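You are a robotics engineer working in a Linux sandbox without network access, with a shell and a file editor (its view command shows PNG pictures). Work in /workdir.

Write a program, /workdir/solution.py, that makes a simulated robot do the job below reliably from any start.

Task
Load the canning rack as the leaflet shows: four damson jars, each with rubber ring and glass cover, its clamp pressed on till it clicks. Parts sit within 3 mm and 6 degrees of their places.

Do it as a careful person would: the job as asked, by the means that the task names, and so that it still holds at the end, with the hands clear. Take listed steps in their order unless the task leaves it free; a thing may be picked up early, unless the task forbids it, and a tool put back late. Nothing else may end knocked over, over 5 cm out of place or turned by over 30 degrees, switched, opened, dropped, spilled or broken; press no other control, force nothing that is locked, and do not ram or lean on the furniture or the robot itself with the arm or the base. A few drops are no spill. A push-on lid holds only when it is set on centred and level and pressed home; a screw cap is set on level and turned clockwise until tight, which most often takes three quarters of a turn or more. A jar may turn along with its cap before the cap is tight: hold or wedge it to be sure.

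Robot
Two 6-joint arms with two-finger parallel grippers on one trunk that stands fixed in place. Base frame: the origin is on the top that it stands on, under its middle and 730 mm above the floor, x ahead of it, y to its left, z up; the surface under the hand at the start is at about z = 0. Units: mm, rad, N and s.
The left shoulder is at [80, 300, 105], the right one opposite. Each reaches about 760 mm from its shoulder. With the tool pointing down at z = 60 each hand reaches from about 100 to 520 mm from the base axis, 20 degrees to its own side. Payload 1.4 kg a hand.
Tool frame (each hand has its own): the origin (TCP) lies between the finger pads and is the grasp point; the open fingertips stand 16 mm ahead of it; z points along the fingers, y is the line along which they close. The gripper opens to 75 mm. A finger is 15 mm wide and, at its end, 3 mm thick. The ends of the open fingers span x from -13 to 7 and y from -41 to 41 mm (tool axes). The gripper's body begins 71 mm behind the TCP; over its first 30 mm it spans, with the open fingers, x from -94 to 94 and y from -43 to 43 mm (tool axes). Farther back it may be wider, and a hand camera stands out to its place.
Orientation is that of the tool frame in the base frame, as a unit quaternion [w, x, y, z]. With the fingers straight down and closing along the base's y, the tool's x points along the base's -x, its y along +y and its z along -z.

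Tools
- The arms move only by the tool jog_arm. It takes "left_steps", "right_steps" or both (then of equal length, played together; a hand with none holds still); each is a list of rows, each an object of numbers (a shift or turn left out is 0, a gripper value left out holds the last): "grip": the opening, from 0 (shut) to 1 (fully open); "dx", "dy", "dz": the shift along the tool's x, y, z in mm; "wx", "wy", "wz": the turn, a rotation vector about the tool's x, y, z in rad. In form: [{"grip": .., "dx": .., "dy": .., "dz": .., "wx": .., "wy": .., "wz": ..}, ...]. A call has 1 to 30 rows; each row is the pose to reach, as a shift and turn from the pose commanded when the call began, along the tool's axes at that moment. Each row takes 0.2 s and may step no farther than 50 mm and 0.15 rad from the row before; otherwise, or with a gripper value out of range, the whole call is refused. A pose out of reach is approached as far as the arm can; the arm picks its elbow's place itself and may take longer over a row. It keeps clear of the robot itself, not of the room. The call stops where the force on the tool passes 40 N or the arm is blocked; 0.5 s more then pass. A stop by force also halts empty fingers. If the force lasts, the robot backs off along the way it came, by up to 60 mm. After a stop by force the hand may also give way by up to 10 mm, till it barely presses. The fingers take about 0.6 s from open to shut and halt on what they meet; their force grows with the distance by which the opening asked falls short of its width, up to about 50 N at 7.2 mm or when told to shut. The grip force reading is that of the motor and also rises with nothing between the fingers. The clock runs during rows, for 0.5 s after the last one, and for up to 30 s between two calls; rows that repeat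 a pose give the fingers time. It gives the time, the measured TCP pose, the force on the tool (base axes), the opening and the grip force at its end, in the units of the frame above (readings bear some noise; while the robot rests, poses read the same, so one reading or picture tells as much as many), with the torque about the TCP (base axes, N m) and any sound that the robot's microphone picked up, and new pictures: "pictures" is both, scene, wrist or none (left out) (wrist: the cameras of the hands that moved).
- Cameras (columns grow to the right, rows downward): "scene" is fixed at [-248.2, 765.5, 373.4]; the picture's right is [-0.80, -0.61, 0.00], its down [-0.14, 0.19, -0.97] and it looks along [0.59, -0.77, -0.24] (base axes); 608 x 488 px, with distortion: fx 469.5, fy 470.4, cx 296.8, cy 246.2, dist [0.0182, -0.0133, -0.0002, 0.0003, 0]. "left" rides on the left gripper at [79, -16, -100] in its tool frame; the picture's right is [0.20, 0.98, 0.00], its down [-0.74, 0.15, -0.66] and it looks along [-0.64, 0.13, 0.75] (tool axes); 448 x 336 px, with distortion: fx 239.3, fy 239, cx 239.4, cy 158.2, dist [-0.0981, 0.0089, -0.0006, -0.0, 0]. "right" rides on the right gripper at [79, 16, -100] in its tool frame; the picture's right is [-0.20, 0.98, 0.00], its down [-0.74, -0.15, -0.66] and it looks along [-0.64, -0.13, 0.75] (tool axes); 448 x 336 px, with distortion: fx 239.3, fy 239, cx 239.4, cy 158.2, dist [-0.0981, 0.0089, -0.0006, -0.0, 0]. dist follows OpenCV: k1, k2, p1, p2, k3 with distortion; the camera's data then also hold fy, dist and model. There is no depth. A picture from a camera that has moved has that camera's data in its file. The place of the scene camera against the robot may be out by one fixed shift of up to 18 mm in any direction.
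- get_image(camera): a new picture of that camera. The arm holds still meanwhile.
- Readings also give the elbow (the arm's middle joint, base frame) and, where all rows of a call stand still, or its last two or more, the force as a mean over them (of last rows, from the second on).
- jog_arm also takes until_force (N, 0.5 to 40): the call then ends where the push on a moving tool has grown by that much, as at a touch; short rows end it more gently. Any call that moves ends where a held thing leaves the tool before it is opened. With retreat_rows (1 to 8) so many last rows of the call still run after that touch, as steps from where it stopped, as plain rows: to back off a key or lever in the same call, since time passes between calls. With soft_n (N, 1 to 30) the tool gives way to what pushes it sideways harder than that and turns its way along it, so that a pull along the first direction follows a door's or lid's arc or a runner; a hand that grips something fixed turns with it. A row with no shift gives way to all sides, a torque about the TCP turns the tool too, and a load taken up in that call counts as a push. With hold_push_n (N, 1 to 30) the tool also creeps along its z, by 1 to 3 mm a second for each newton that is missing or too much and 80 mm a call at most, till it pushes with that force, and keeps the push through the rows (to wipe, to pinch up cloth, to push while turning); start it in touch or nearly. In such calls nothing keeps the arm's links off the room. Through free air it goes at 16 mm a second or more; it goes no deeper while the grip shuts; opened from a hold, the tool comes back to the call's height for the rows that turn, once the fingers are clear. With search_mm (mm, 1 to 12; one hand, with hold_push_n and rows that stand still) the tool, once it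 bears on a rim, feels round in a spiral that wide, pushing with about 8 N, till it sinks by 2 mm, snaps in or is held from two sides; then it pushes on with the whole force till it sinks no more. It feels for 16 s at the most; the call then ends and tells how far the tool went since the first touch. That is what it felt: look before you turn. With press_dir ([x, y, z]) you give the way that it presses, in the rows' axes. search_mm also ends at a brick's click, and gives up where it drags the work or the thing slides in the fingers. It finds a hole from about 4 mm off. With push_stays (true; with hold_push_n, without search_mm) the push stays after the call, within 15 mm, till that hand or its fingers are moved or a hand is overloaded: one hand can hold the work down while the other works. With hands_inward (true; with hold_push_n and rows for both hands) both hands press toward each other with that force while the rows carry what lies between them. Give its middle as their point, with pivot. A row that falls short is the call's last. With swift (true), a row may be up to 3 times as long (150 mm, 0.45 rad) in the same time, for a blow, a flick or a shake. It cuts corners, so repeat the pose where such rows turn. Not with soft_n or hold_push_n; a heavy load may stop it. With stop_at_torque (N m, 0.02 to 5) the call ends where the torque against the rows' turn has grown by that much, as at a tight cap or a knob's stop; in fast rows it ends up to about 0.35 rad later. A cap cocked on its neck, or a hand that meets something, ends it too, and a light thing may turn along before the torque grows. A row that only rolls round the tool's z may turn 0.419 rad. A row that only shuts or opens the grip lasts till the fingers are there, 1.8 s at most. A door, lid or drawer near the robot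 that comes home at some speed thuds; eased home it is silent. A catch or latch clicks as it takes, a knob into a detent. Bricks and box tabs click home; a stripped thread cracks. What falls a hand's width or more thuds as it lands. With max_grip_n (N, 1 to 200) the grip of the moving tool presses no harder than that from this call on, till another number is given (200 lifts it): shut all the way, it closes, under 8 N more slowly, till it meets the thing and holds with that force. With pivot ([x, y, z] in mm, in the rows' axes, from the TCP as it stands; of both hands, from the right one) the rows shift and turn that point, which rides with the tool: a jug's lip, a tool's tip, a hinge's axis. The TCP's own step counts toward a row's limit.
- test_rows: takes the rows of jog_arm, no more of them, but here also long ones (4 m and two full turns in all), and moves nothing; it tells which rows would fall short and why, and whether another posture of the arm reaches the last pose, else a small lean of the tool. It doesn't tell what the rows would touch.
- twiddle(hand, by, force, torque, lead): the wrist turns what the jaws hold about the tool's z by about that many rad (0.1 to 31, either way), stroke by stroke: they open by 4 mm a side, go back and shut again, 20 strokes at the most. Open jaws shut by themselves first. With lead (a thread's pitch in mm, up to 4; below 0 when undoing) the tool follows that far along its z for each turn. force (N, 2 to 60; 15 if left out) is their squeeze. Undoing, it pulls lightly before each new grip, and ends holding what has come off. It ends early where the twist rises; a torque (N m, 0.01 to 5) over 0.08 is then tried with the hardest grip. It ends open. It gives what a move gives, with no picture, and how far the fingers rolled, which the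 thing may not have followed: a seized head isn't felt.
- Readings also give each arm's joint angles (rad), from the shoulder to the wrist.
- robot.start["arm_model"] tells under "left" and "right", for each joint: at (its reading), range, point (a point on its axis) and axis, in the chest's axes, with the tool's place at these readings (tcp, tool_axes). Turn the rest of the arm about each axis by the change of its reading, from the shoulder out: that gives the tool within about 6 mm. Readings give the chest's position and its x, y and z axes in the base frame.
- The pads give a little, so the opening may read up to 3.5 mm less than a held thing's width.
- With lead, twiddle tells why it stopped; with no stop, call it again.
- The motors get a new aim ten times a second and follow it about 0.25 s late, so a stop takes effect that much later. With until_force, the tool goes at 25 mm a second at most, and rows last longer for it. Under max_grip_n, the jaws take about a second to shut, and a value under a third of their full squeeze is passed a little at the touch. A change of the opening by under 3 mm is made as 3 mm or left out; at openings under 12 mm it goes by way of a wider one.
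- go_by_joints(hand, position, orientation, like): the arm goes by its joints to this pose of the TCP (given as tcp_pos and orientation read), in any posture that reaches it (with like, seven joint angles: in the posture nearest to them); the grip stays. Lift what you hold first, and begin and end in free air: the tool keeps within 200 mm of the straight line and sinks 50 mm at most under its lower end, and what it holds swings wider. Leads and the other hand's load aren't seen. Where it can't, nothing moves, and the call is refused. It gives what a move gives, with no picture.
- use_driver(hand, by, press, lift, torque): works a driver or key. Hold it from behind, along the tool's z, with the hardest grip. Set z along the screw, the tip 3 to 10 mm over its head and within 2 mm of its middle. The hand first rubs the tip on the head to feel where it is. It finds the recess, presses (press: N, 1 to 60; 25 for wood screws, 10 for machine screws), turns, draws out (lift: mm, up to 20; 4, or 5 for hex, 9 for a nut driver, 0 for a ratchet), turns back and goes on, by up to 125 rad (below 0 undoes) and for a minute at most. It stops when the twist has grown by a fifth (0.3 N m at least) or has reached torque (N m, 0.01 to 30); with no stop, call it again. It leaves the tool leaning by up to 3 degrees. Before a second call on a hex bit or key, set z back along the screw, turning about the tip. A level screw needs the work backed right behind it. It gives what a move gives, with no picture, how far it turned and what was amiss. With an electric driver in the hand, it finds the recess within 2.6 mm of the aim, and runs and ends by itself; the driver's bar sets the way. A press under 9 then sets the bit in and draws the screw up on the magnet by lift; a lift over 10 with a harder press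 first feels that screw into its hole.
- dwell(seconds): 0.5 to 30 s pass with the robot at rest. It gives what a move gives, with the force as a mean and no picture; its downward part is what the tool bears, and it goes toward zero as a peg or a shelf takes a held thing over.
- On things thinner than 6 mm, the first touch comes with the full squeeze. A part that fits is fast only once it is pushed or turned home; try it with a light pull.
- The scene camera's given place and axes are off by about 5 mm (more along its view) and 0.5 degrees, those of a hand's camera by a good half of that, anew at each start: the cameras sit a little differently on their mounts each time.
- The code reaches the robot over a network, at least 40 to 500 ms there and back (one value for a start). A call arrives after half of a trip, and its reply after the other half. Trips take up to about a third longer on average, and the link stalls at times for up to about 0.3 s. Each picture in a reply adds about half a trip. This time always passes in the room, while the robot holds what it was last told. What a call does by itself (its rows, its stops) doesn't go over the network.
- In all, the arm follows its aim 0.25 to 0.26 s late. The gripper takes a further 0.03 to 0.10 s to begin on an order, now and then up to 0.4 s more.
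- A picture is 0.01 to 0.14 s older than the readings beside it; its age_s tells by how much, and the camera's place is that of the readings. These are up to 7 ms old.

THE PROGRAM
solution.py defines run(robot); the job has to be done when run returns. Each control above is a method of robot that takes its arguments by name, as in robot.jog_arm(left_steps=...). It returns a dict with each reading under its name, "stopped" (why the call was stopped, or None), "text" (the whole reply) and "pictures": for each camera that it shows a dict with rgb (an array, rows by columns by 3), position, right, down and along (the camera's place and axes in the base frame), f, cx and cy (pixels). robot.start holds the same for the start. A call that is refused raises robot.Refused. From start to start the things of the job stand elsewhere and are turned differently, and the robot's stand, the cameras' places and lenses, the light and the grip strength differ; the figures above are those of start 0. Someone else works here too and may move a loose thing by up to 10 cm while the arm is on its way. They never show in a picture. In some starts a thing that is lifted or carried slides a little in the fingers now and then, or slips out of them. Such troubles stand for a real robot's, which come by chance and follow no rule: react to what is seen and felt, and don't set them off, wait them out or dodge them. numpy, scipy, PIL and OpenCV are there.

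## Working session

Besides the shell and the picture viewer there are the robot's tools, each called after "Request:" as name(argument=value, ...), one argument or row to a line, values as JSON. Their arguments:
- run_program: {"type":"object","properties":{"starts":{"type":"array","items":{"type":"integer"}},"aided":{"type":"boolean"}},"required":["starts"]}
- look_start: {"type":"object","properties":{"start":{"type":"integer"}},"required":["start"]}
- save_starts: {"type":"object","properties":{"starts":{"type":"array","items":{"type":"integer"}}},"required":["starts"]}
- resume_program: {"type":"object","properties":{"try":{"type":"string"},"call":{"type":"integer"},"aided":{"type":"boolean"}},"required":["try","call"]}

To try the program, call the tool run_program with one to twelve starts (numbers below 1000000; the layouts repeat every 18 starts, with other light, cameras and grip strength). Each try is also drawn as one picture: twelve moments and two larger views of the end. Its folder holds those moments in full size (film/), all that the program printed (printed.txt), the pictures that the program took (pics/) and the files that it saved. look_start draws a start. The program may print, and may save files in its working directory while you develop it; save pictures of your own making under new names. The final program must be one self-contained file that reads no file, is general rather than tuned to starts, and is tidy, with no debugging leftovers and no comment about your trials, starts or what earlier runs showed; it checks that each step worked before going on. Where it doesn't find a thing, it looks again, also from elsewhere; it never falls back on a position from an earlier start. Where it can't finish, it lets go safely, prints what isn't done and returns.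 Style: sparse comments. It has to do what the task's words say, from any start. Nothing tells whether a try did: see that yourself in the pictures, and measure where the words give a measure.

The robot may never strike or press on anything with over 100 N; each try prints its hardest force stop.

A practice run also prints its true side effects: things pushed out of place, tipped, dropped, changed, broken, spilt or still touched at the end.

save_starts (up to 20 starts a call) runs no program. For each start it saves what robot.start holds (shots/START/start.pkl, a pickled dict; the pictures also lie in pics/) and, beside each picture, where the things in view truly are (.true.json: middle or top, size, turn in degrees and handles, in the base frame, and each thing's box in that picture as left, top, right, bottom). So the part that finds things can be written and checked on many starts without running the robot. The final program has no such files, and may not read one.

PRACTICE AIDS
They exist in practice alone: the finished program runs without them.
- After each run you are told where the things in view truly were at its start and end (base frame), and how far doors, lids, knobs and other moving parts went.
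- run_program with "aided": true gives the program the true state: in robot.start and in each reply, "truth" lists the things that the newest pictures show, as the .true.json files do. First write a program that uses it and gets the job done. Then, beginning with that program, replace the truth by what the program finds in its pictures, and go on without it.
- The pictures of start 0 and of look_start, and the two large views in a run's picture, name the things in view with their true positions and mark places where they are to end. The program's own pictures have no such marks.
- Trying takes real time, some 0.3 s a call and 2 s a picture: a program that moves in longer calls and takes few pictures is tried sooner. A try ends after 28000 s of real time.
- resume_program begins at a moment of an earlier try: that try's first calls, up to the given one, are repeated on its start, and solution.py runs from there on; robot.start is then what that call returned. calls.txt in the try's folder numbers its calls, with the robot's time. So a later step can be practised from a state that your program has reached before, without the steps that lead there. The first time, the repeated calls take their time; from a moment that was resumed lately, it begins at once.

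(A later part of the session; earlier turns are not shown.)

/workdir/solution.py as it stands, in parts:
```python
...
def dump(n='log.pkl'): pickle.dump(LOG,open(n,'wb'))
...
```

View /workdir/v/a.png

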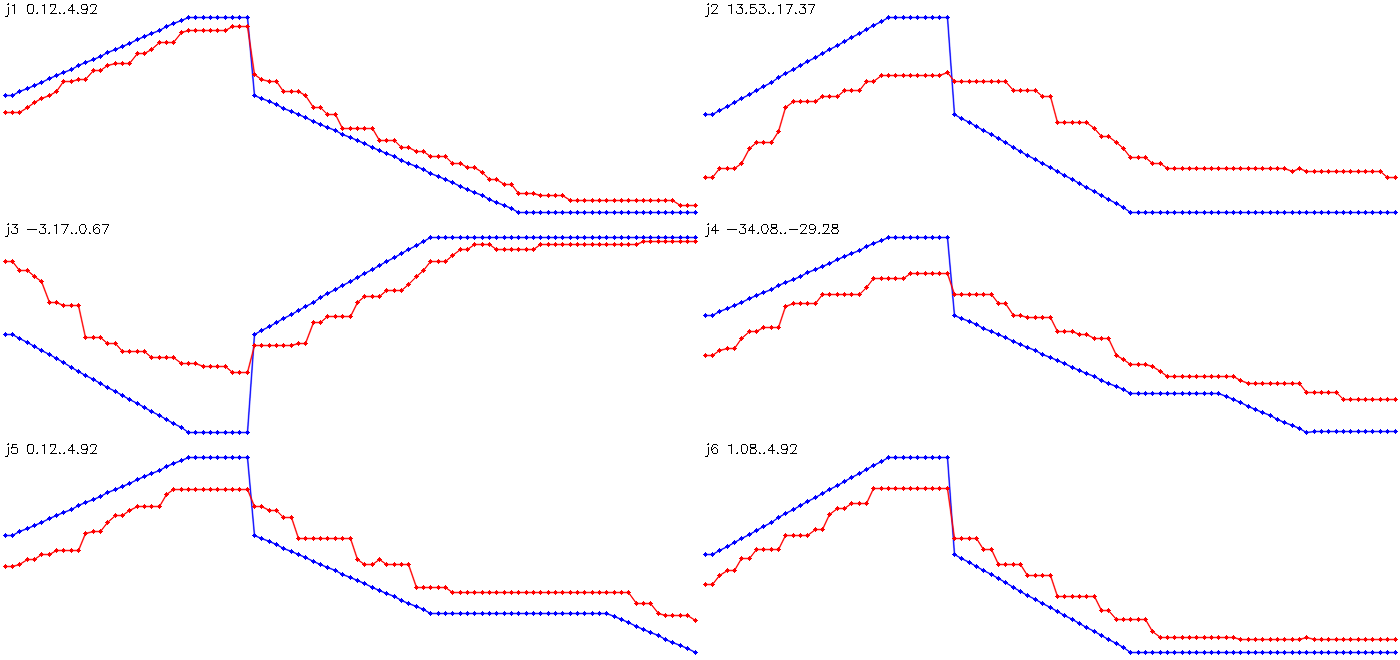

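```bash
cd /workdir; mkdir -p src
cat > src/a_kin.py <<'EOF'
"""Loads the canning rack: four jars, then their rings, covers and clamps."""
import re
from itertools import combinations, product

import cv2
import numpy as np
from scipy import ndimage
from scipy.optimize import least_squares
from scipy.spatial.transform import Rotation

UP = np.array([0., 0., 1.])
DOWN = np.diag([-1., 1., -1.])


class Trouble(Exception):
    """A step did not work out."""


# ---------------------------------------------------------------- geometry

def norm(v):
    return np.linalg.norm(v, axis=-1)


def unit(v):
    v = np.asarray(v, float)
    return v / np.maximum(norm(v), 1e-9)[..., None]


def turn(vec):
    vec = np.asarray(vec, float)
    return Rotation.from_rotvec(vec.reshape(-1, 3)).as_matrix().reshape(vec.shape + (3,))


def turn_vec(R):
    return Rotation.from_matrix(R.reshape(-1, 3, 3)).as_rotvec().reshape(R.shape[:-1])


def about(axis, angle):
    angle = np.asarray(angle, float)
    i, j = (axis + 1) % 3, (axis + 2) % 3
    R = np.zeros(angle.shape + (3, 3))
    R[..., axis, axis] = 1
    R[..., i, i] = R[..., j, j] = np.cos(angle)
    R[..., j, i] = np.sin(angle)
    R[..., i, j] = -R[..., j, i]
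    return R


def frame(p=(0, 0, 0), R=np.eye(3)):
    p, R = np.asarray(p, float), np.asarray(R, float)
    T = np.zeros(np.broadcast_shapes(p.shape[:-1], R.shape[:-2]) + (4, 4))
    T[..., :3, :3], T[..., :3, 3], T[..., 3, 3] = R, p, 1
    return T


def pos(T):
    return T[..., :3, 3]


def rot(T):
    return T[..., :3, :3]


def inv(T):
    R = rot(T).swapaxes(-1, -2)
    return frame(-(R @ pos(T)[..., None])[..., 0], R)


def apply(T, points):
    """Points (n, 3) carried by one frame or a stack of frames."""
    return np.asarray(points, float) @ rot(T).swapaxes(-1, -2) + pos(T)[..., None, :]


def shifted(T, by):
    return frame(pos(T) + by, rot(T))


def blend(A, B, u):
    u = np.asarray(u, float)[..., None]
    return frame(pos(A) + u * (pos(B) - pos(A)), turn(u * turn_vec(rot(B) @ rot(A).T)) @ rot(A))


def angle_between(a, b):
    return np.degrees(np.arccos(np.clip(np.sum(unit(a) * unit(b), -1), -1, 1)))


def aligning(a, b):
    """The smallest rotation that takes direction a to direction b."""
    return turn(unit(np.cross(a, b)) * np.radians(angle_between(a, b))[..., None])


def wrap(angle, period=2 * np.pi):
    return (angle + period / 2) % period - period / 2


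def circle(radius, z=0., n=48):
    t = np.arange(n) * 2 * np.pi / n
    return np.c_[radius * np.cos(t), radius * np.sin(t), np.full(n, float(z))]


def tool_axes(yaw, pitch=0., roll=0.):
    """Fingers leaning by pitch towards the heading yaw, then rolled (degrees)."""
    return about(2, np.radians(yaw)) @ about(1, -np.radians(pitch)) @ DOWN @ about(2, np.radians(roll))


# -------------------------------------------------------------- kinematics
# Six right-handed joint angles, all zero with the upper arm up and the tool down.

UPPER_ARM = np.array([0., 0., 264.])
FOREARM = np.array([245., 0., 60.])
WRIST = np.array([0., 0., -74.])
HAND = np.array([-44., 0., -166.3])
JOINT_LOW = np.array([-2.45, -1.45, -1.48, -3.0, -1.46, -2.0])
JOINT_HIGH = np.array([2.45, 1.95, 1.42, -.075, 1.46, 2.0])


def arm_base(sign):
    return np.array([60., 300. * sign, 105.])


def links(sign, a):
    """Places of shoulder, elbow, wrist pitch joint and wrist centre, and the tool's frame."""
    R = about(2, a[..., 0])
    shoulder = arm_base(sign) + 20 * R[..., 0]
    elbow = shoulder + R @ about(1, a[..., 1]) @ UPPER_ARM
    pitch = elbow + R @ about(1, a[..., 1] + a[..., 2]) @ FOREARM
    R = R @ about(1, a[..., 1] + a[..., 2] + a[..., 3])
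    centre = pitch + R @ WRIST
    ahead = R[..., 0]
    R = R @ about(0, a[..., 4]) @ about(2, a[..., 5])
    return shoulder, elbow, pitch, centre, ahead, frame(centre + R @ HAND, R @ DOWN)


def forward(sign, a):
    return links(sign, a)[-1]


def inverse(sign, T):
    """Joint angles for tool frames; NaN where they are out of reach."""
    M = rot(T) @ DOWN
    w = pos(T) - M @ HAND - arm_base(sign)
    swing = np.arctan2(w[..., 1], w[..., 0])
    N = about(2, -swing) @ M
    pitch = np.arctan2(N[..., 0, 2], N[..., 2, 2])
    x = norm(w[..., :2]) - 20 - WRIST[2] * np.sin(pitch)
    z = w[..., 2] - WRIST[2] * np.cos(pitch)
    upper, fore, d = norm(UPPER_ARM), norm(FOREARM), np.hypot(x, z)
    with np.errstate(invalid='ignore'):
        lean = np.arctan2(x, z) - np.arccos((upper ** 2 + d ** 2 - fore ** 2) / (2 * upper * d))
    dip = np.arctan2(FOREARM[2], FOREARM[0]) - np.arctan2(z - upper * np.cos(lean), x - upper * np.sin(lean))
    return np.stack([swing, lean, dip - lean, pitch - dip, -np.arcsin(np.clip(N[..., 1, 2], -1, 1)),
                     np.arctan2(N[..., 1, 0], N[..., 1, 1])], -1)


def joint_lines(sign, a):
    shoulder, elbow, pitch, centre, ahead, T = links(sign, a)
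    side = about(2, a[..., 0])[..., 1]
    zero = np.zeros_like(side)
    return (np.stack([zero + arm_base(sign), shoulder, elbow, pitch, centre, centre], -2),
            np.stack([zero + UP, side, side, side, ahead, -rot(T)[..., 2]], -2), T)


def jacobian(sign, a, point):
    points, axes, _ = joint_lines(sign, a)
    return np.cross(axes, point - points).T


def gravity_torque(sign, a, load=0.):
    """Rough weight torque on each joint (N m), with a load in kg."""
    points, axes, T = joint_lines(sign, a)
    p = [points[..., i, :] for i in range(6)]
    masses = [(1, 1.47, (p[1] + p[2]) / 2), (2, .98, (p[2] + p[3]) / 2), (3, .47, .3 * p[3] + .7 * p[4]),
              (4, .4, p[4] + rot(T) @ [0, 0, 20.]), (5, .7, p[4] + rot(T) @ [10, 0, 80.]), (5, load, pos(T))]
    total = 0
    for last, mass, at in masses:
        arm = np.cross(at[..., None, :] - points, [0, 0, -9.81e-3 * mass])
        total = total + np.sum(arm * axes, -1) * (np.arange(6) <= last)
    return total
EOF
cat > src/b_arm.py <<'EOF'


# ------------------------------------------------------------------- an arm

FRICTION_LAG = np.radians([.3, .95, .85, .9, .7, .75])
GEAR_PLAY = np.radians([.17, 0, 0, .06, .1, .13])
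SAG = np.radians([0, .12, 0, .6, 1.2, 1.2])
SERVO_STIFFNESS = np.array([80., 80., 80., 10., 10., 10.])
OPENING = 75.


class Arm:
    """One arm. Poses and angles here are the true ones, as far as the calibration tells."""

    def __init__(self, robot, side):
        self.robot, self.side = robot, side
        self.sign = 1 if side == 'left' else -1
        self.offsets = np.zeros(6)
        s = self.sign
        axes = np.array([[.204 * s, .979, 0], [-.739, .154 * s, -.656], [-.643, .133 * s, .754]]).T
        self.nominal_mount = frame([78.8, -16.3 * s, -100.2], Rotation.from_matrix(axes).as_matrix())
        self.mount = self.nominal_mount
        self.load = 0.
        self.play = np.zeros(6)
        self.read = None
        self.sounds = ''
        self.take(robot.start)
        self.command = self.read.copy()
        self.doubt = 1.

    def take(self, reply):
        key = self.side + '_'
        q, s = reply[key + 'joint angles'], self.sign
        a = np.array([-s * q[0], q[1], q[3] - np.pi / 2, q[4] - np.pi / 2, s * (q[5] - np.pi / 2), s * q[6]])
        p = pos(forward(s, a))
        J = jacobian(s, a, p)
        a += J.T @ np.linalg.solve(J @ J.T + 300. ** 2 * np.eye(3), reply[key + 'tcp_pos'] - p)
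        if self.read is not None:
            self.play = np.clip(self.play - (a - self.read), -GEAR_PLAY, GEAR_PLAY)
        self.read = a
        self.gap = reply[key + 'finger_gap']
        self.force = np.array(reply[key + 'force'], float)
        self.sounds += ' '.join(re.findall(r'.*(?:sound|heard|click|thud).*', reply['text']))

    def bend(self, a):
        return SAG * gravity_torque(self.sign, a, self.load)

    @property
    def uncorrected(self):
        return self.read + self.play + self.bend(self.read)

    @property
    def angles(self):
        return self.uncorrected + self.offsets

    @property
    def pose(self):
        return forward(self.sign, self.angles)

    def to_read(self, a):
        return a - self.offsets - self.bend(a - self.offsets)

    def room(self, a):
        """How far (rad) the nearest joint is from its end; negative out of range."""
        r = a - self.offsets
        return np.nan_to_num(np.minimum(r - JOINT_LOW, JOINT_HIGH - r).min(-1), nan=-1.)

    def solve(self, T):
        return inverse(self.sign, T)

    def line(self, start, goal):
        n = 2 + int(max(norm(pos(goal) - pos(start)) / 6, norm(turn_vec(rot(goal) @ rot(start).T)) / .04))
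        return self.solve(blend(start, goal, np.linspace(0, 1, n)))

    def send(self, commands, grip=None, **options):
        """Play joint commands as rows; tells whether all of them ran."""
        commands = np.clip(np.atleast_2d(commands), JOINT_LOW - .03, JOINT_HIGH + .03)
        chain = [self.command]
        for c in commands:
            step = inv(forward(self.sign, chain[-1])) @ forward(self.sign, c)
            n = 1 + int(max(norm(pos(step)) / 46, norm(turn_vec(rot(step))) / .14))
            chain += list(np.linspace(chain[-1], c, n + 1)[1:])
        for first in range(1, len(chain), 30):
            part = np.array(chain[first:first + 30])
            steps = inv(forward(self.sign, self.command)) @ forward(self.sign, part)
            rows = [dict(zip(('dx', 'dy', 'dz', 'wx', 'wy', 'wz'), row))
                    for row in np.c_[pos(steps), turn_vec(rot(steps))].tolist()]
            if grip is not None:
                rows[0]['grip'] = float(np.clip(grip / OPENING, 0, 1))
            reply = self.robot.jog_arm(**{self.side + '_steps': rows}, **options)
            self.take(reply)
            if reply['stopped'] or 'out of reach' in reply['text']:
                way = np.linspace(np.r_[[self.command], part[:-1]], part, 12).reshape(-1, 6)
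                here = pos(forward(self.sign, self.read))
                self.command = way[np.argmin(norm(pos(forward(self.sign, way)) - here))]
                if reply['stopped'] is None or norm(pos(forward(self.sign, self.command)) - here) > 20:
                    self.command = self.read.copy()
                self.doubt = 1.
                return False
            self.command = part[-1]
        return True

    def drive(self, targets, hold=1, touching=False, **options):
        """Follow joint readings, leading each joint by its friction."""
        at, lead, run = self.read.copy(), np.zeros(6), np.zeros(6)
        start, commands = at.copy(), []
        for target in targets:
            move = target - at
            going = np.abs(move) > 1e-3
            run = np.where(going, np.where(move * run > 0, run, 0) + move, run)
            lead = np.where(going, np.sign(move), lead)
            at = np.where(going, target, at)
            commands.append(at + lead * FRICTION_LAG)
        done = self.send(commands + commands[-1:] * hold, **options)
        if done and not touching:
            miss = self.read - at
            sliding = (np.abs(run) > .015) | ((lead != 0) & (np.abs(self.read - start) > .002) & (miss * lead > 0))
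            stuck = (lead != 0) & (miss * lead < 0)
            self.command = self.command + np.where(sliding | stuck, max(self.doubt, .6) * miss, 0)
            self.doubt *= .7
        return done

    def follow(self, path, speed=35., **options):
        """Along true joint angles, easing in and out; speed in mm a row."""
        path = np.r_[[self.angles], path]
        T = forward(self.sign, path)
        spin = norm(turn_vec(rot(T[1:]) @ rot(T[:-1]).swapaxes(-1, -2)))
        swing = np.abs(np.diff(path, axis=0)).max(1)
        along = np.r_[0, np.cumsum(np.maximum(norm(np.diff(pos(T), axis=0)), 280 * np.maximum(spin, swing)) + 1e-6)]
        n = int(along[-1] / speed) + 1
        weights = np.r_[.5, np.ones(n - 1), .5, .2] if n > 1 else np.array([.7, .3])
        marks = np.cumsum(weights) / weights.sum() * along[-1]
        targets = np.stack([np.interp(marks, along, path[:, j]) for j in range(6)], 1)
        targets = self.to_read(targets)
        targets[-1] += GEAR_PLAY * np.sign(targets[-1] - targets[max(len(targets) - 3, 0)])
        return self.drive(targets, **options)

    def straight(self, goal, speed=20., **options):
        path = self.line(self.pose, goal)[1:]
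        if np.any(self.room(path) < -.06):
            raise Trouble('out of reach')
        return self.follow(path, speed, **options)

    def settle(self, goal, point=(0, 0, 0), across=.8, height=1.5, tilt=1.2, tries=9):
        """Nudge the joints until a point of the tool is where the goal has it."""
        target = apply(goal, [point])[0]
        whole = self.solve(goal)
        for k in range(tries):
            T = self.pose
            error = target - apply(T, [point])[0]
            off = np.degrees(norm(turn_vec(rot(goal) @ rot(T).T)))
            if norm(error[:2]) < across and abs(error[2]) < height and off < tilt + .15 * k:
                return True
            if (off > tilt + .15 * k or norm(error) > 6) and not np.isnan(whole).any():
                move = whole - self.angles
                move *= np.abs(move) > np.radians([.12, .15, .2, .3, .3, .4])
            else:
                J = jacobian(self.sign, self.angles, target)
                move, best = None, np.inf
                scale = np.array([1, 1, across / height])
                for n in (1, 2, 3):
                    for joints in map(list, combinations(range(5), n)):
                        d = np.linalg.lstsq(J[:, joints] * scale[:, None], error * scale, rcond=None)[0]
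                        jitter = .003 * norm(J[:, joints].T * scale)
                        cost = (norm((J[:, joints] @ d - error) * scale) ** 2 + jitter @ jitter
                                + 3000 * np.sum((d - np.nan_to_num(whole - self.angles)[joints]) ** 2)
                                - 3000 * np.sum(np.nan_to_num(whole - self.angles)[joints] ** 2))
                        if cost < best:
                            move, best = np.zeros(6), cost
                            move[joints] = d
            self.nudge(move)
        return False

    def nudge(self, move, **options):
        slack = np.where(np.abs(move) > 1e-3, self.play + GEAR_PLAY * np.sign(move), 0)
        return self.drive([self.read + move + slack], **options)

    def grip(self, gap, squeeze=200):
        reply = self.robot.jog_arm(**{self.side + '_steps': [{'grip': float(np.clip(gap / OPENING, 0, 1))}] * 3},
                                   max_grip_n=squeeze)
        self.take(reply)
        return self.gap

    def look(self):
        reply = self.robot.get_image(camera=self.side)
        if self.side + '_joint angles' in reply:
            self.take(reply)
        return View(reply['pictures'][self.side], self)
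EOF
cat > src/c_view.py <<'EOF'


# ----------------------------------------------------------------- pictures

class View:
    """A hand camera's picture with the camera's frame."""

    def __init__(self, picture, arm):
        self.rgb = np.asarray(picture['rgb'])
        self.K = np.array([[picture['f'], 0, picture['cx']],
                           [0, picture.get('fy', picture['f']), picture['cy']], [0, 0, 1.]])
        self.dist = np.array(picture.get('dist', np.zeros(5)), float)
        self.arm, self.gap, self.uncorrected = arm, arm.gap, arm.uncorrected
        self.log = np.log(self.rgb.astype(np.float32) + 12)
        self.grey = np.log(self.rgb.astype(np.float32).mean(2) + 12)
        self.update()

    def update(self):
        self.tool = forward(self.arm.sign, self.uncorrected + self.arm.offsets)
        self.camera = self.tool @ self.arm.mount

    def project(self, points, camera=None):
        camera = self.camera if camera is None else camera
        X = (np.asarray(points, float) - pos(camera)) @ rot(camera)
        z = np.maximum(X[..., 2], 1e-3)
        x, y = X[..., 0] / z, X[..., 1] / z
        r = np.minimum(x * x + y * y, 3)
        k1, k2, p1, p2, k3 = self.dist
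        g = 1 + r * (k1 + r * (k2 + r * k3))
        return np.stack([(x * g + 2 * p1 * x * y + p2 * (r + 2 * x * x)) * self.K[0, 0] + self.K[0, 2],
                         (y * g + p1 * (r + 2 * y * y) + 2 * p2 * x * y) * self.K[1, 1] + self.K[1, 2]], -1)

    def rays(self, uv):
        uv = np.asarray(uv, float)
        flat = cv2.undistortPointsIter(uv.reshape(-1, 1, 2), self.K, self.dist, None, None, (3, 20, 1e-9))
        rays = np.c_[flat.reshape(-1, 2), np.ones(len(flat))] @ rot(self.camera).T
        return rays.reshape(uv.shape[:-1] + (3,))

    def on_level(self, uv, z):
        d = self.rays(uv)
        return pos(self.camera) + d * ((z - self.camera[2, 3]) / np.minimum(d[..., 2], -1e-3))[..., None]

    def inside(self, uv, margin=2):
        h, w = self.grey.shape
        return (uv[..., 0] > margin) & (uv[..., 0] < w - 1 - margin) & (uv[..., 1] > margin) & (uv[..., 1] < h - 1 - margin)


def sample(image, uv):
    flat = np.clip(uv, -9, 9999).reshape(-1, 2).astype(np.float32)
    n = len(flat)
    flat = np.r_[flat, np.zeros((-n % 512 if n else 512, 2), np.float32)].reshape(-1, 512, 2)
    out = cv2.remap(image, flat, None, cv2.INTER_LINEAR, borderMode=cv2.BORDER_REPLICATE)
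    return out.reshape((-1,) + image.shape[2:])[:n].reshape(uv.shape[:-1] + image.shape[2:])
EOF
cat > dev/rec.py <<'EOF'


# ---- dev recorder
import pickle, sys, time, traceback
np.set_printoptions(precision=2, suppress=True, linewidth=200)
REC = []
class Rec:
    def __init__(s, robot):
        s.r = robot; s.start = robot.start; s.Refused = robot.Refused; s.truth = robot.start.get('truth'); s.n = 0
        REC.append(('start', {}, s.slim(robot.start)))
    def slim(s, d):
        d = dict(d)
        d['pictures'] = {c: dict(p, rgb=cv2.imencode('.png', np.asarray(p['rgb']))[1]) for c, p in (d.get('pictures') or {}).items()}
        return d
    def __getattr__(s, name):
        def call(**kw):
            d = getattr(s.r, name)(**kw); s.n += 1
            REC.append((name, kw, s.slim(d)))
            if d.get('truth'): s.truth = d['truth']
            return d
        return call
NOTES = []
def note(tag, **kw):
    NOTES.append((len(REC) - 1, tag, kw))
OUT = []
def say(*a):
    OUT.append(f'[{len(REC)-1}] ' + ' '.join(str(np.round(x, 2)) if isinstance(x, (float, np.floating)) else str(x) for x in a))
_init = View.__init__
def _vinit(self, picture, arm):
    _init(self, picture, arm); self.n = len(REC) - 1
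    note('view', side=arm.side, unc=self.uncorrected, offsets=arm.offsets.copy(), mount=arm.mount.copy(), gap=arm.gap)
View.__init__ = _vinit
_run = run
def run(robot):
    t0 = time.process_time()
    try: _run(Rec(robot))
    except Exception:
        OUT.append(traceback.format_exc()); print(traceback.format_exc()[-900:])
    OUT.append(f'cpu {time.process_time()-t0:.0f}')
    pickle.dump((REC, NOTES), open('log.pkl', 'wb')); open('out.txt', 'w').write('\n'.join(OUT) + '\n')
EOF
cat > dev/e6.py <<'EOF'
def run(robot):
    rng=np.random.default_rng(0)
    for side in ('left','right'):
        A=Arm(robot,side);s=A.sign
        A.straight(frame([350,280*s,150],tool_axes(0,12)))
        A.straight(frame([330,230*s,125],tool_axes(-15*s,0)))
        for g in (75,62,48,34,20,8,0):
            A.grip(g);A.look();say(side,'gap',A.gap)
        A.grip(75)
        for k in range(14):
            while 1:
                G=frame([rng.uniform(250,430),s*rng.uniform(30,350),rng.uniform(125,160)],tool_axes(-s*rng.uniform(0,50),rng.uniform(5,25),rng.uniform(-40,40)))
                if A.room(A.solve(G))>.05: break
            A.follow(np.linspace(A.angles,A.solve(G),20));e0=pos(A.pose)-pos(G);r0=np.degrees(A.angles-A.solve(G));n=robot.n
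            ok=A.settle(G);say(side,e0,r0,'->',ok,robot.n-n,pos(A.pose)-pos(G),np.degrees(turn_vec(rot(G)@rot(A.pose).T)))
        A.straight(frame([350,300*s,150],tool_axes(0,12)))
EOF
cat > dev/build.sh <<'EOF'
#!/bin/sh
# build.sh [main file]: dev build
cd /workdir
if [ -n "$1" ]; then cat $(ls src/*.py | grep -v z_run) "$@" dev/rec.py > solution.py; else cat src/*.py dev/rec.py > solution.py; fi
cat $(ls src/*.py) > dev/lib.py
python3 -m py_compile solution.py
EOF
chmod +x dev/build.sh; dev/build.sh dev/e6.py
```

```text
(no output)
```

Request:
run_program(
  starts=[2],
  aided=true,
)

```text
start 2: the program ran to its end; ended at 181 s after 130 calls; force stops 0; side effects: none; picture: runs/009_start2/film.png
truly, at the start (base frame, mm): damson jar middle [147.0, 124.0, 28.0], turned 91.0 degrees; rubber sealing ring middle [292.0, -190.0, 27.0], turned -90.0 degrees; glass jar cover middle [292.0, 395.0, 29.0], turned -90.0 degrees; rubber sealing ring middle [292.0, -285.0, 27.0], turned -90.0 degrees; glass jar cover middle [392.0, 395.0, 29.0], turned -90.0 degrees; damson jar middle [392.0, 195.0, 47.0], turned -81.0 degrees; rubber sealing ring middle [392.0, -190.0, 27.0], turned -90.0 degrees; glass jar cover middle [492.0, 295.0, 29.0], turned -90.0 degrees; damson jar middle [369.0, 305.0, 47.0], turned -69.0 degrees; rubber sealing ring middle [392.0, -285.0, 27.0], turned -90.0 degrees; glass jar cover middle [492.0, 195.0, 29.0], turned -90.0 degrees; spring clamp middle [237.0, -346.0, 19.0], turned 150.0 degrees; spring clamp middle [491.0, -453.0, 19.0], turned 135.0 degrees; spring clamp middle [503.0, -146.0, 19.0], turned -173.0 degrees; spring clamp middle [516.0, -299.0, 19.0], turned -179.0 degrees; canning leaflet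 middle [651.0, 355.0, 133.0], turned -90.0 degrees
truly, at the end (base frame, mm): damson jar middle [147.0, 124.0, 28.0], turned 91.0 degrees; rubber sealing ring middle [292.0, -190.0, 27.0], turned -90.0 degrees; glass jar cover middle [292.0, 395.0, 29.0], turned -90.0 degrees; rubber sealing ring middle [292.0, -285.0, 27.0], turned -90.0 degrees; glass jar cover middle [392.0, 395.0, 29.0], turned -90.0 degrees; damson jar middle [392.0, 195.0, 47.0], turned -81.0 degrees; rubber sealing ring middle [392.0, -190.0, 27.0], turned -90.0 degrees; glass jar cover middle [492.0, 295.0, 29.0], turned -90.0 degrees; damson jar middle [369.0, 305.0, 47.0], turned -69.0 degrees; rubber sealing ring middle [392.0, -285.0, 27.0], turned -90.0 degrees; glass jar cover middle [492.0, 195.0, 29.0], turned -90.0 degrees; spring clamp middle [237.0, -346.0, 19.0], turned 150.0 degrees; spring clamp middle [491.0, -453.0, 19.0], turned 135.0 degrees; spring clamp middle [503.0, -146.0, 19.0], turned -173.0 degrees; spring clamp middle [516.0, -299.0, 19.0], turned -179.0 degrees; canning leaflet middle [651.0, 355.0, 133.0], turned -90.0 degrees
```

```bash
cd /workdir; cat runs/009_start2/out.txt
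```

```text
[4] left gap 75.0
[6] left gap 62.0
[8] left gap 48.0
[10] left gap 34.0
[12] left gap 20.0
[14] left gap 8.0
[16] left gap 0.0
[19] left [-0.3  -0.75  0.31] [-0.16 -0.33  0.38 -0.44  0.11  0.16] -> True 1 [ 0.67 -0.12  0.65] [-0.02  0.69 -0.14]
[21] left [-0.26 -1.55  0.55] [-0.37  0.15 -0.31  0.33  0.14 -0.  ] -> True 1 [ 0.06 -0.68  0.49] [-0.44 -0.14  0.26]
[25] left [-0.12  3.1  -0.67] [ 0.32 -0.56  0.99 -0.45 -0.1  -0.32] -> True 3 [0.45 0.61 0.83] [ 0.59 -0.08  0.08]
[28] left [ 0.36 -1.92  1.53] [-0.18 -0.17 -0.15 -0.17 -0.19  0.04] -> True 2 [ 0.27 -0.47 -0.56] [-0.3  -0.09  0.09]
[30] left [-1.25 -0.6   0.02] [-0.16  0.12 -0.18  0.38 -0.06  0.03] -> True 1 [ 0.54 -0.33  0.37] [-0.2   0.21  0.15]
[32] left [1.01 0.3  1.42] [-0.07 -0.09 -0.2  -0.01  0.37 -0.07] -> True 1 [ 0.3  -0.66  1.38] [0.14 0.25 0.15]
[36] left [-1.29 -0.17 -0.53] [ 0.16 -0.24  0.35 -0.05 -0.28 -0.  ] -> True 3 [-0.63  0.1  -1.48] [ 0.28 -0.34  0.01]
[38] left [0.73 2.09 1.68] [ 0.14 -0.   -0.36  0.41  0.49  0.08] -> True 1 [-0.13  0.65  0.02] [-0.12 -0.41 -0.2 ]
[44] left [ 0.92 -2.71  1.97] [-0.7  -0.7   0.15 -0.47 -0.01  0.43] -> True 5 [-0.43  0.2  -0.55] [ 0.38 -0.21 -0.66]
[47] left [0.81 2.73 0.44] [ 0.43 -0.21  0.14  0.13  0.1   0.14] -> True 2 [ 0.04  0.03 -0.51] [ 0.2  -0.27 -0.32]
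[51] left [ 1.84 -1.46  0.73] [ 0.03 -0.03 -0.12 -0.44 -0.07 -0.1 ] -> True 3 [ 0.23 -0.35 -0.26] [0.08 0.12 0.26]
[53] left [ 2.23 -1.96  1.34] [-0.56  0.23 -0.41 -0.07  0.07  0.04] -> True 1 [-0.12  0.02  0.37] [-0.1   0.31  0.1 ]
[58] left [-2.36  0.58 -4.87] [ 0.28  0.43  0.55  0.13 -0.23 -0.31] -> True 4 [ 0.39  0.39 -0.36] [ 0.25 -0.15  0.23]
[62] left [-1.37  1.43  1.92] [-0.05 -0.25 -0.09  0.45  0.42  0.06] -> True 3 [0.69 0.06 0.68] [-0.08  0.37 -0.07]
[67] right gap 75.0
[69] right gap 62.0
[71] right gap 48.0
[73] right gap 34.0
[75] right gap 20.0
[77] right gap 8.0
[79] right gap 0.0
[86] right [1.69 0.93 0.3 ] [ 0.32 -0.17  0.08 -0.52 -0.28 -0.02] -> True 5 [ 0.03  0.43 -0.06] [ 0.27  0.14 -0.28]
[87] right [ 0.63  0.23 -0.18] [ 0.18 -0.34  0.46 -0.67 -0.37 -0.45] -> True 0 [ 0.63  0.23 -0.18] [0.34 0.32 0.33]
[97] right [-0.62 -2.02  1.37] [-0.48 -0.01 -0.31  0.36 -0.06  0.33] -> False 9 [ 1.32 -0.01 -2.79] [-0.45 -0.97 -0.66]
[102] right [0.88 0.37 1.09] [ 0.1  -0.29  0.12 -0.34 -0.06 -0.12] -> True 4 [ 0.24 -0.25 -0.45] [0.28 0.01 0.2 ]
[105] right [ 1.4  -0.12  0.71] [-0.   -0.87  0.55 -0.91 -0.13  0.28] -> True 2 [-0.46 -0.44  1.38] [-0.01  0.36 -0.33]
[107] right [ 1.59  0.65 -0.37] [-0.11  0.31 -0.28 -0.11  0.19 -0.08] -> True 1 [-0.3  -0.17 -0.61] [-0.04 -0.43  0.12]
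[109] right [-0.17 -1.28  1.23] [-0.07 -0.05 -0.22  0.38 -0.13  0.39] -> True 1 [-0.35 -0.26 -0.18] [ 0.09 -0.41 -0.35]
[113] right [-0.03  1.89  1.29] [ 0.33  0.04 -0.33  0.09 -0.25 -0.12] -> True 3 [-0.16  0.37  0.21] [0.53 0.31 0.21]
[117] right [ 0.35 -0.26 -2.41] [ 0.03  0.37  0.07 -0.09 -0.08  0.35] -> True 3 [ 0.36 -0.36 -0.43] [ 0.22  0.1  -0.43]
[119] right [-1.17 -2.46 -1.92] [-0.26 -0.14  0.53 -0.03  0.02 -0.06] -> True 1 [ 0.22 -0.47  1.05] [-0.45  0.01  0.04]
[122] right [-1.05  1.67  1.35] [ 0.18 -0.03 -0.26  0.51  0.16 -0.33] -> True 2 [-0.69  0.22  1.05] [ 0.24 -0.22  0.19]
[124] right [1.06 0.   1.3 ] [-0.1  -0.26 -0.06 -0.16 -0.08 -0.03] -> True 1 [-0.6  -0.41  0.01] [ 0.03 -0.25  0.09]
[126] right [-2.79  1.24 -1.66] [ 0.21 -0.13  0.52  0.2  -0.1   0.15] -> True 1 [ 0.7  -0.12 -0.25] [ 0.26 -0.37 -0.31]
[129] right [ 2.23 -0.17  0.23] [-0.14 -0.09  0.11 -0.58  0.02  0.17] -> True 2 [ 0.55 -0.26  0.46] [-0.21  0.14 -0.17]
cpu 1
```

```bash
cd /workdir && ls -la . src dev runs && cat src/a_kin.py
```

```text
.:
total 64
drwxr-xr-x 10 agent agent  4096 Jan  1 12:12 .
drwxr-xr-x 22 root  root   4096 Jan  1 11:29 ..
drwxr-xr-x  2 agent agent  4096 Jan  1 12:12 __pycache__
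drwxr-xr-x  2 agent agent  4096 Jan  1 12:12 dev
drwxr-xr-x  2 agent agent  4096 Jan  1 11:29 pics
drwxr-xr-x 14 agent agent  4096 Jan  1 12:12 runs
drwxr-xr-x 20 agent agent  4096 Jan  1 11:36 shots
-rw-r--r--  1 agent agent 19644 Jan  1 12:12 solution.py
drwxr-xr-x  2 agent agent  4096 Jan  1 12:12 src
drwxr-xr-x  3 agent agent  4096 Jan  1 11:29 start0
drwxr-xr-x  2 agent agent  4096 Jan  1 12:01 v

dev:
total 92
drwxr-xr-x  2 agent agent  4096 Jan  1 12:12 .
drwxr-xr-x 10 agent agent  4096 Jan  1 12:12 ..
-rw-r--r--  1 agent agent  4898 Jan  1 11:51 base0.py
-rwxr-xr-x  1 agent agent   256 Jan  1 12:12 build.sh
-rw-r--r--  1 agent agent  1219 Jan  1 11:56 cal0.py
-rw-r--r--  1 agent agent  2231 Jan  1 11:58 cal1.py
-rw-r--r--  1 agent agent   698 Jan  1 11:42 e1.py
-rw-r--r--  1 agent agent  1126 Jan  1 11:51 e2.py
-rw-r--r--  1 agent agent  1124 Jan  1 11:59 e3.py
-rw-r--r--  1 agent agent  1252 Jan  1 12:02 e4.py
-rw-r--r--  1 agent agent   676 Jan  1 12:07 e5.py
-rw-r--r--  1 agent agent   916 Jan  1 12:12 e6.py
-rw-r--r--  1 agent agent 17139 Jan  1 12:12 lib.py
-rw-r--r--  1 agent agent   696 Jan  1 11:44 mont.py
-rw-r--r--  1 agent agent   712 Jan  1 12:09 plot.py
-rw-r--r--  1 agent agent  3974 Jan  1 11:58 rack0.py
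-rw-r--r--  1 agent agent  1589 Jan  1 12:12 rec.py
-rw-r--r--  1 agent agent   849 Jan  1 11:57 t.py

runs:
total 56
drwxr-xr-x 14 agent agent 4096 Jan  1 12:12 .
drwxr-xr-x 10 agent agent 4096 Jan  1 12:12 ..
drwxr-xr-x  3 agent agent 4096 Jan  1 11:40 002_start1
drwxr-xr-x  4 agent agent 4096 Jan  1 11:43 003_start1
drwxr-xr-x  4 agent agent 4096 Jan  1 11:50 004_start1
drwxr-xr-x  4 agent agent 4096 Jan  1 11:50 004_start19
drwxr-xr-x  4 agent agent 4096 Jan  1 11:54 005_start0
drwxr-xr-x  4 agent agent 4096 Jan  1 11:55 005_start1
drwxr-xr-x  4 agent agent 4096 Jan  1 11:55 005_start19
drwxr-xr-x  4 agent agent 4096 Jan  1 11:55 005_start2
drwxr-xr-x  4 agent agent 4096 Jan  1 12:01 006_start1
drwxr-xr-x  4 agent agent 4096 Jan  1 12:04 007_start1
drwxr-xr-x  4 agent agent 4096 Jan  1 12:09 008_start3
drwxr-xr-x  4 agent agent 4096 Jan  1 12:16 009_start2

src:
total 32
drwxr-xr-x  2 agent agent 4096 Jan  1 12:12 .
drwxr-xr-x 10 agent agent 4096 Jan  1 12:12 ..
-rw-r--r--  1 agent agent 5800 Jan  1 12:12 a_kin.py
-rw-r--r--  1 agent agent 8861 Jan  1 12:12 b_arm.py
-rw-r--r--  1 agent agent 2478 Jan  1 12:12 c_view.py
"""Loads the canning rack: four jars, then their rings, covers and clamps."""
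import re
from itertools import combinations, product

import cv2
import numpy as np
from scipy import ndimage
from scipy.optimize import least_squares
from scipy.spatial.transform import Rotation

UP = np.array([0., 0., 1.])
DOWN = np.diag([-1., 1., -1.])


class Trouble(Exception):
    """A step did not work out."""


# ---------------------------------------------------------------- geometry

def norm(v):
    return np.linalg.norm(v, axis=-1)


def unit(v):
    v = np.asarray(v, float)
    return v / np.maximum(norm(v), 1e-9)[..., None]


def turn(vec):
    vec = np.asarray(vec, float)
    return Rotation.from_rotvec(vec.reshape(-1, 3)).as_matrix().reshape(vec.shape + (3,))


def turn_vec(R):
    return Rotation.from_matrix(R.reshape(-1, 3, 3)).as_rotvec().reshape(R.shape[:-1])


def about(axis, angle):
    angle = np.asarray(angle, float)
    i, j = (axis + 1) % 3, (axis + 2) % 3
    R = np.zeros(angle.shape + (3, 3))
    R[..., axis, axis] = 1
    R[..., i, i] = R[..., j, j] = np.cos(angle)
    R[..., j, i] = np.sin(angle)
    R[..., i, j] = -R[..., j, i]
    return R


def frame(p=(0, 0, 0), R=np.eye(3)):
    p, R = np.asarray(p, float), np.asarray(R, float)
    T = np.zeros(np.broadcast_shapes(p.shape[:-1], R.shape[:-2]) + (4, 4))
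    T[..., :3, :3], T[..., :3, 3], T[..., 3, 3] = R, p, 1
    return T


def pos(T):
    return T[..., :3, 3]


def rot(T):
    return T[..., :3, :3]


def inv(T):
    R = rot(T).swapaxes(-1, -2)
    return frame(-(R @ pos(T)[..., None])[..., 0], R)


def apply(T, points):
    """Points (n, 3) carried by one frame or a stack of frames."""
    return np.asarray(points, float) @ rot(T).swapaxes(-1, -2) + pos(T)[..., None, :]


def shifted(T, by):
    return frame(pos(T) + by, rot(T))


def blend(A, B, u):
    u = np.asarray(u, float)[..., None]
    return frame(pos(A) + u * (pos(B) - pos(A)), turn(u * turn_vec(rot(B) @ rot(A).T)) @ rot(A))


def angle_between(a, b):
    return np.degrees(np.arccos(np.clip(np.sum(unit(a) * unit(b), -1), -1, 1)))


def aligning(a, b):
    """The smallest rotation that takes direction a to direction b."""
    return turn(unit(np.cross(a, b)) * np.radians(angle_between(a, b))[..., None])


def wrap(angle, period=2 * np.pi):
    return (angle + period / 2) % period - period / 2


def circle(radius, z=0., n=48):
    t = np.arange(n) * 2 * np.pi / n
    return np.c_[radius * np.cos(t), radius * np.sin(t), np.full(n, float(z))]


def tool_axes(yaw, pitch=0., roll=0.):
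    """Fingers leaning by pitch towards the heading yaw, then rolled (degrees)."""
    return about(2, np.radians(yaw)) @ about(1, -np.radians(pitch)) @ DOWN @ about(2, np.radians(roll))


# -------------------------------------------------------------- kinematics
# Six right-handed joint angles, all zero with the upper arm up and the tool down.

UPPER_ARM = np.array([0., 0., 264.])
FOREARM = np.array([245., 0., 60.])
WRIST = np.array([0., 0., -74.])
HAND = np.array([-44., 0., -166.3])
JOINT_LOW = np.array([-2.45, -1.45, -1.48, -3.0, -1.46, -2.0])
JOINT_HIGH = np.array([2.45, 1.95, 1.42, -.075, 1.46, 2.0])


def arm_base(sign):
    return np.array([60., 300. * sign, 105.])


def links(sign, a):
    """Places of shoulder, elbow, wrist pitch joint and wrist centre, and the tool's frame."""
    R = about(2, a[..., 0])
    shoulder = arm_base(sign) + 20 * R[..., 0]
    elbow = shoulder + R @ about(1, a[..., 1]) @ UPPER_ARM
    pitch = elbow + R @ about(1, a[..., 1] + a[..., 2]) @ FOREARM
    R = R @ about(1, a[..., 1] + a[..., 2] + a[..., 3])
    centre = pitch + R @ WRIST
    ahead = R[..., 0]
    R = R @ about(0, a[..., 4]) @ about(2, a[..., 5])
    return shoulder, elbow, pitch, centre, ahead, frame(centre + R @ HAND, R @ DOWN)


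def forward(sign, a):
    return links(sign, a)[-1]


def inverse(sign, T):
    """Joint angles for tool frames; NaN where they are out of reach."""
    M = rot(T) @ DOWN
    w = pos(T) - M @ HAND - arm_base(sign)
    swing = np.arctan2(w[..., 1], w[..., 0])
    N = about(2, -swing) @ M
    pitch = np.arctan2(N[..., 0, 2], N[..., 2, 2])
    x = norm(w[..., :2]) - 20 - WRIST[2] * np.sin(pitch)
    z = w[..., 2] - WRIST[2] * np.cos(pitch)
    upper, fore, d = norm(UPPER_ARM), norm(FOREARM), np.hypot(x, z)
    with np.errstate(invalid='ignore'):
        lean = np.arctan2(x, z) - np.arccos((upper ** 2 + d ** 2 - fore ** 2) / (2 * upper * d))
    dip = np.arctan2(FOREARM[2], FOREARM[0]) - np.arctan2(z - upper * np.cos(lean), x - upper * np.sin(lean))
    return np.stack([swing, lean, dip - lean, pitch - dip, -np.arcsin(np.clip(N[..., 1, 2], -1, 1)),
                     np.arctan2(N[..., 1, 0], N[..., 1, 1])], -1)


def joint_lines(sign, a):
    shoulder, elbow, pitch, centre, ahead, T = links(sign, a)
    side = about(2, a[..., 0])[..., 1]
    zero = np.zeros_like(side)
    return (np.stack([zero + arm_base(sign), shoulder, elbow, pitch, centre, centre], -2),
            np.stack([zero + UP, side, side, side, ahead, -rot(T)[..., 2]], -2), T)


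def jacobian(sign, a, point):
    points, axes, _ = joint_lines(sign, a)
    return np.cross(axes, point - points).T


def gravity_torque(sign, a, load=0.):
    """Rough weight torque on each joint (N m), with a load in kg."""
    points, axes, T = joint_lines(sign, a)
    p = [points[..., i, :] for i in range(6)]
    masses = [(1, 1.47, (p[1] + p[2]) / 2), (2, .98, (p[2] + p[3]) / 2), (3, .47, .3 * p[3] + .7 * p[4]),
              (4, .4, p[4] + rot(T) @ [0, 0, 20.]), (5, .7, p[4] + rot(T) @ [10, 0, 80.]), (5, load, pos(T))]
    total = 0
    for last, mass, at in masses:
        arm = np.cross(at[..., None, :] - points, [0, 0, -9.81e-3 * mass])
        total = total + np.sum(arm * axes, -1) * (np.arange(6) <= last)
    return total
```

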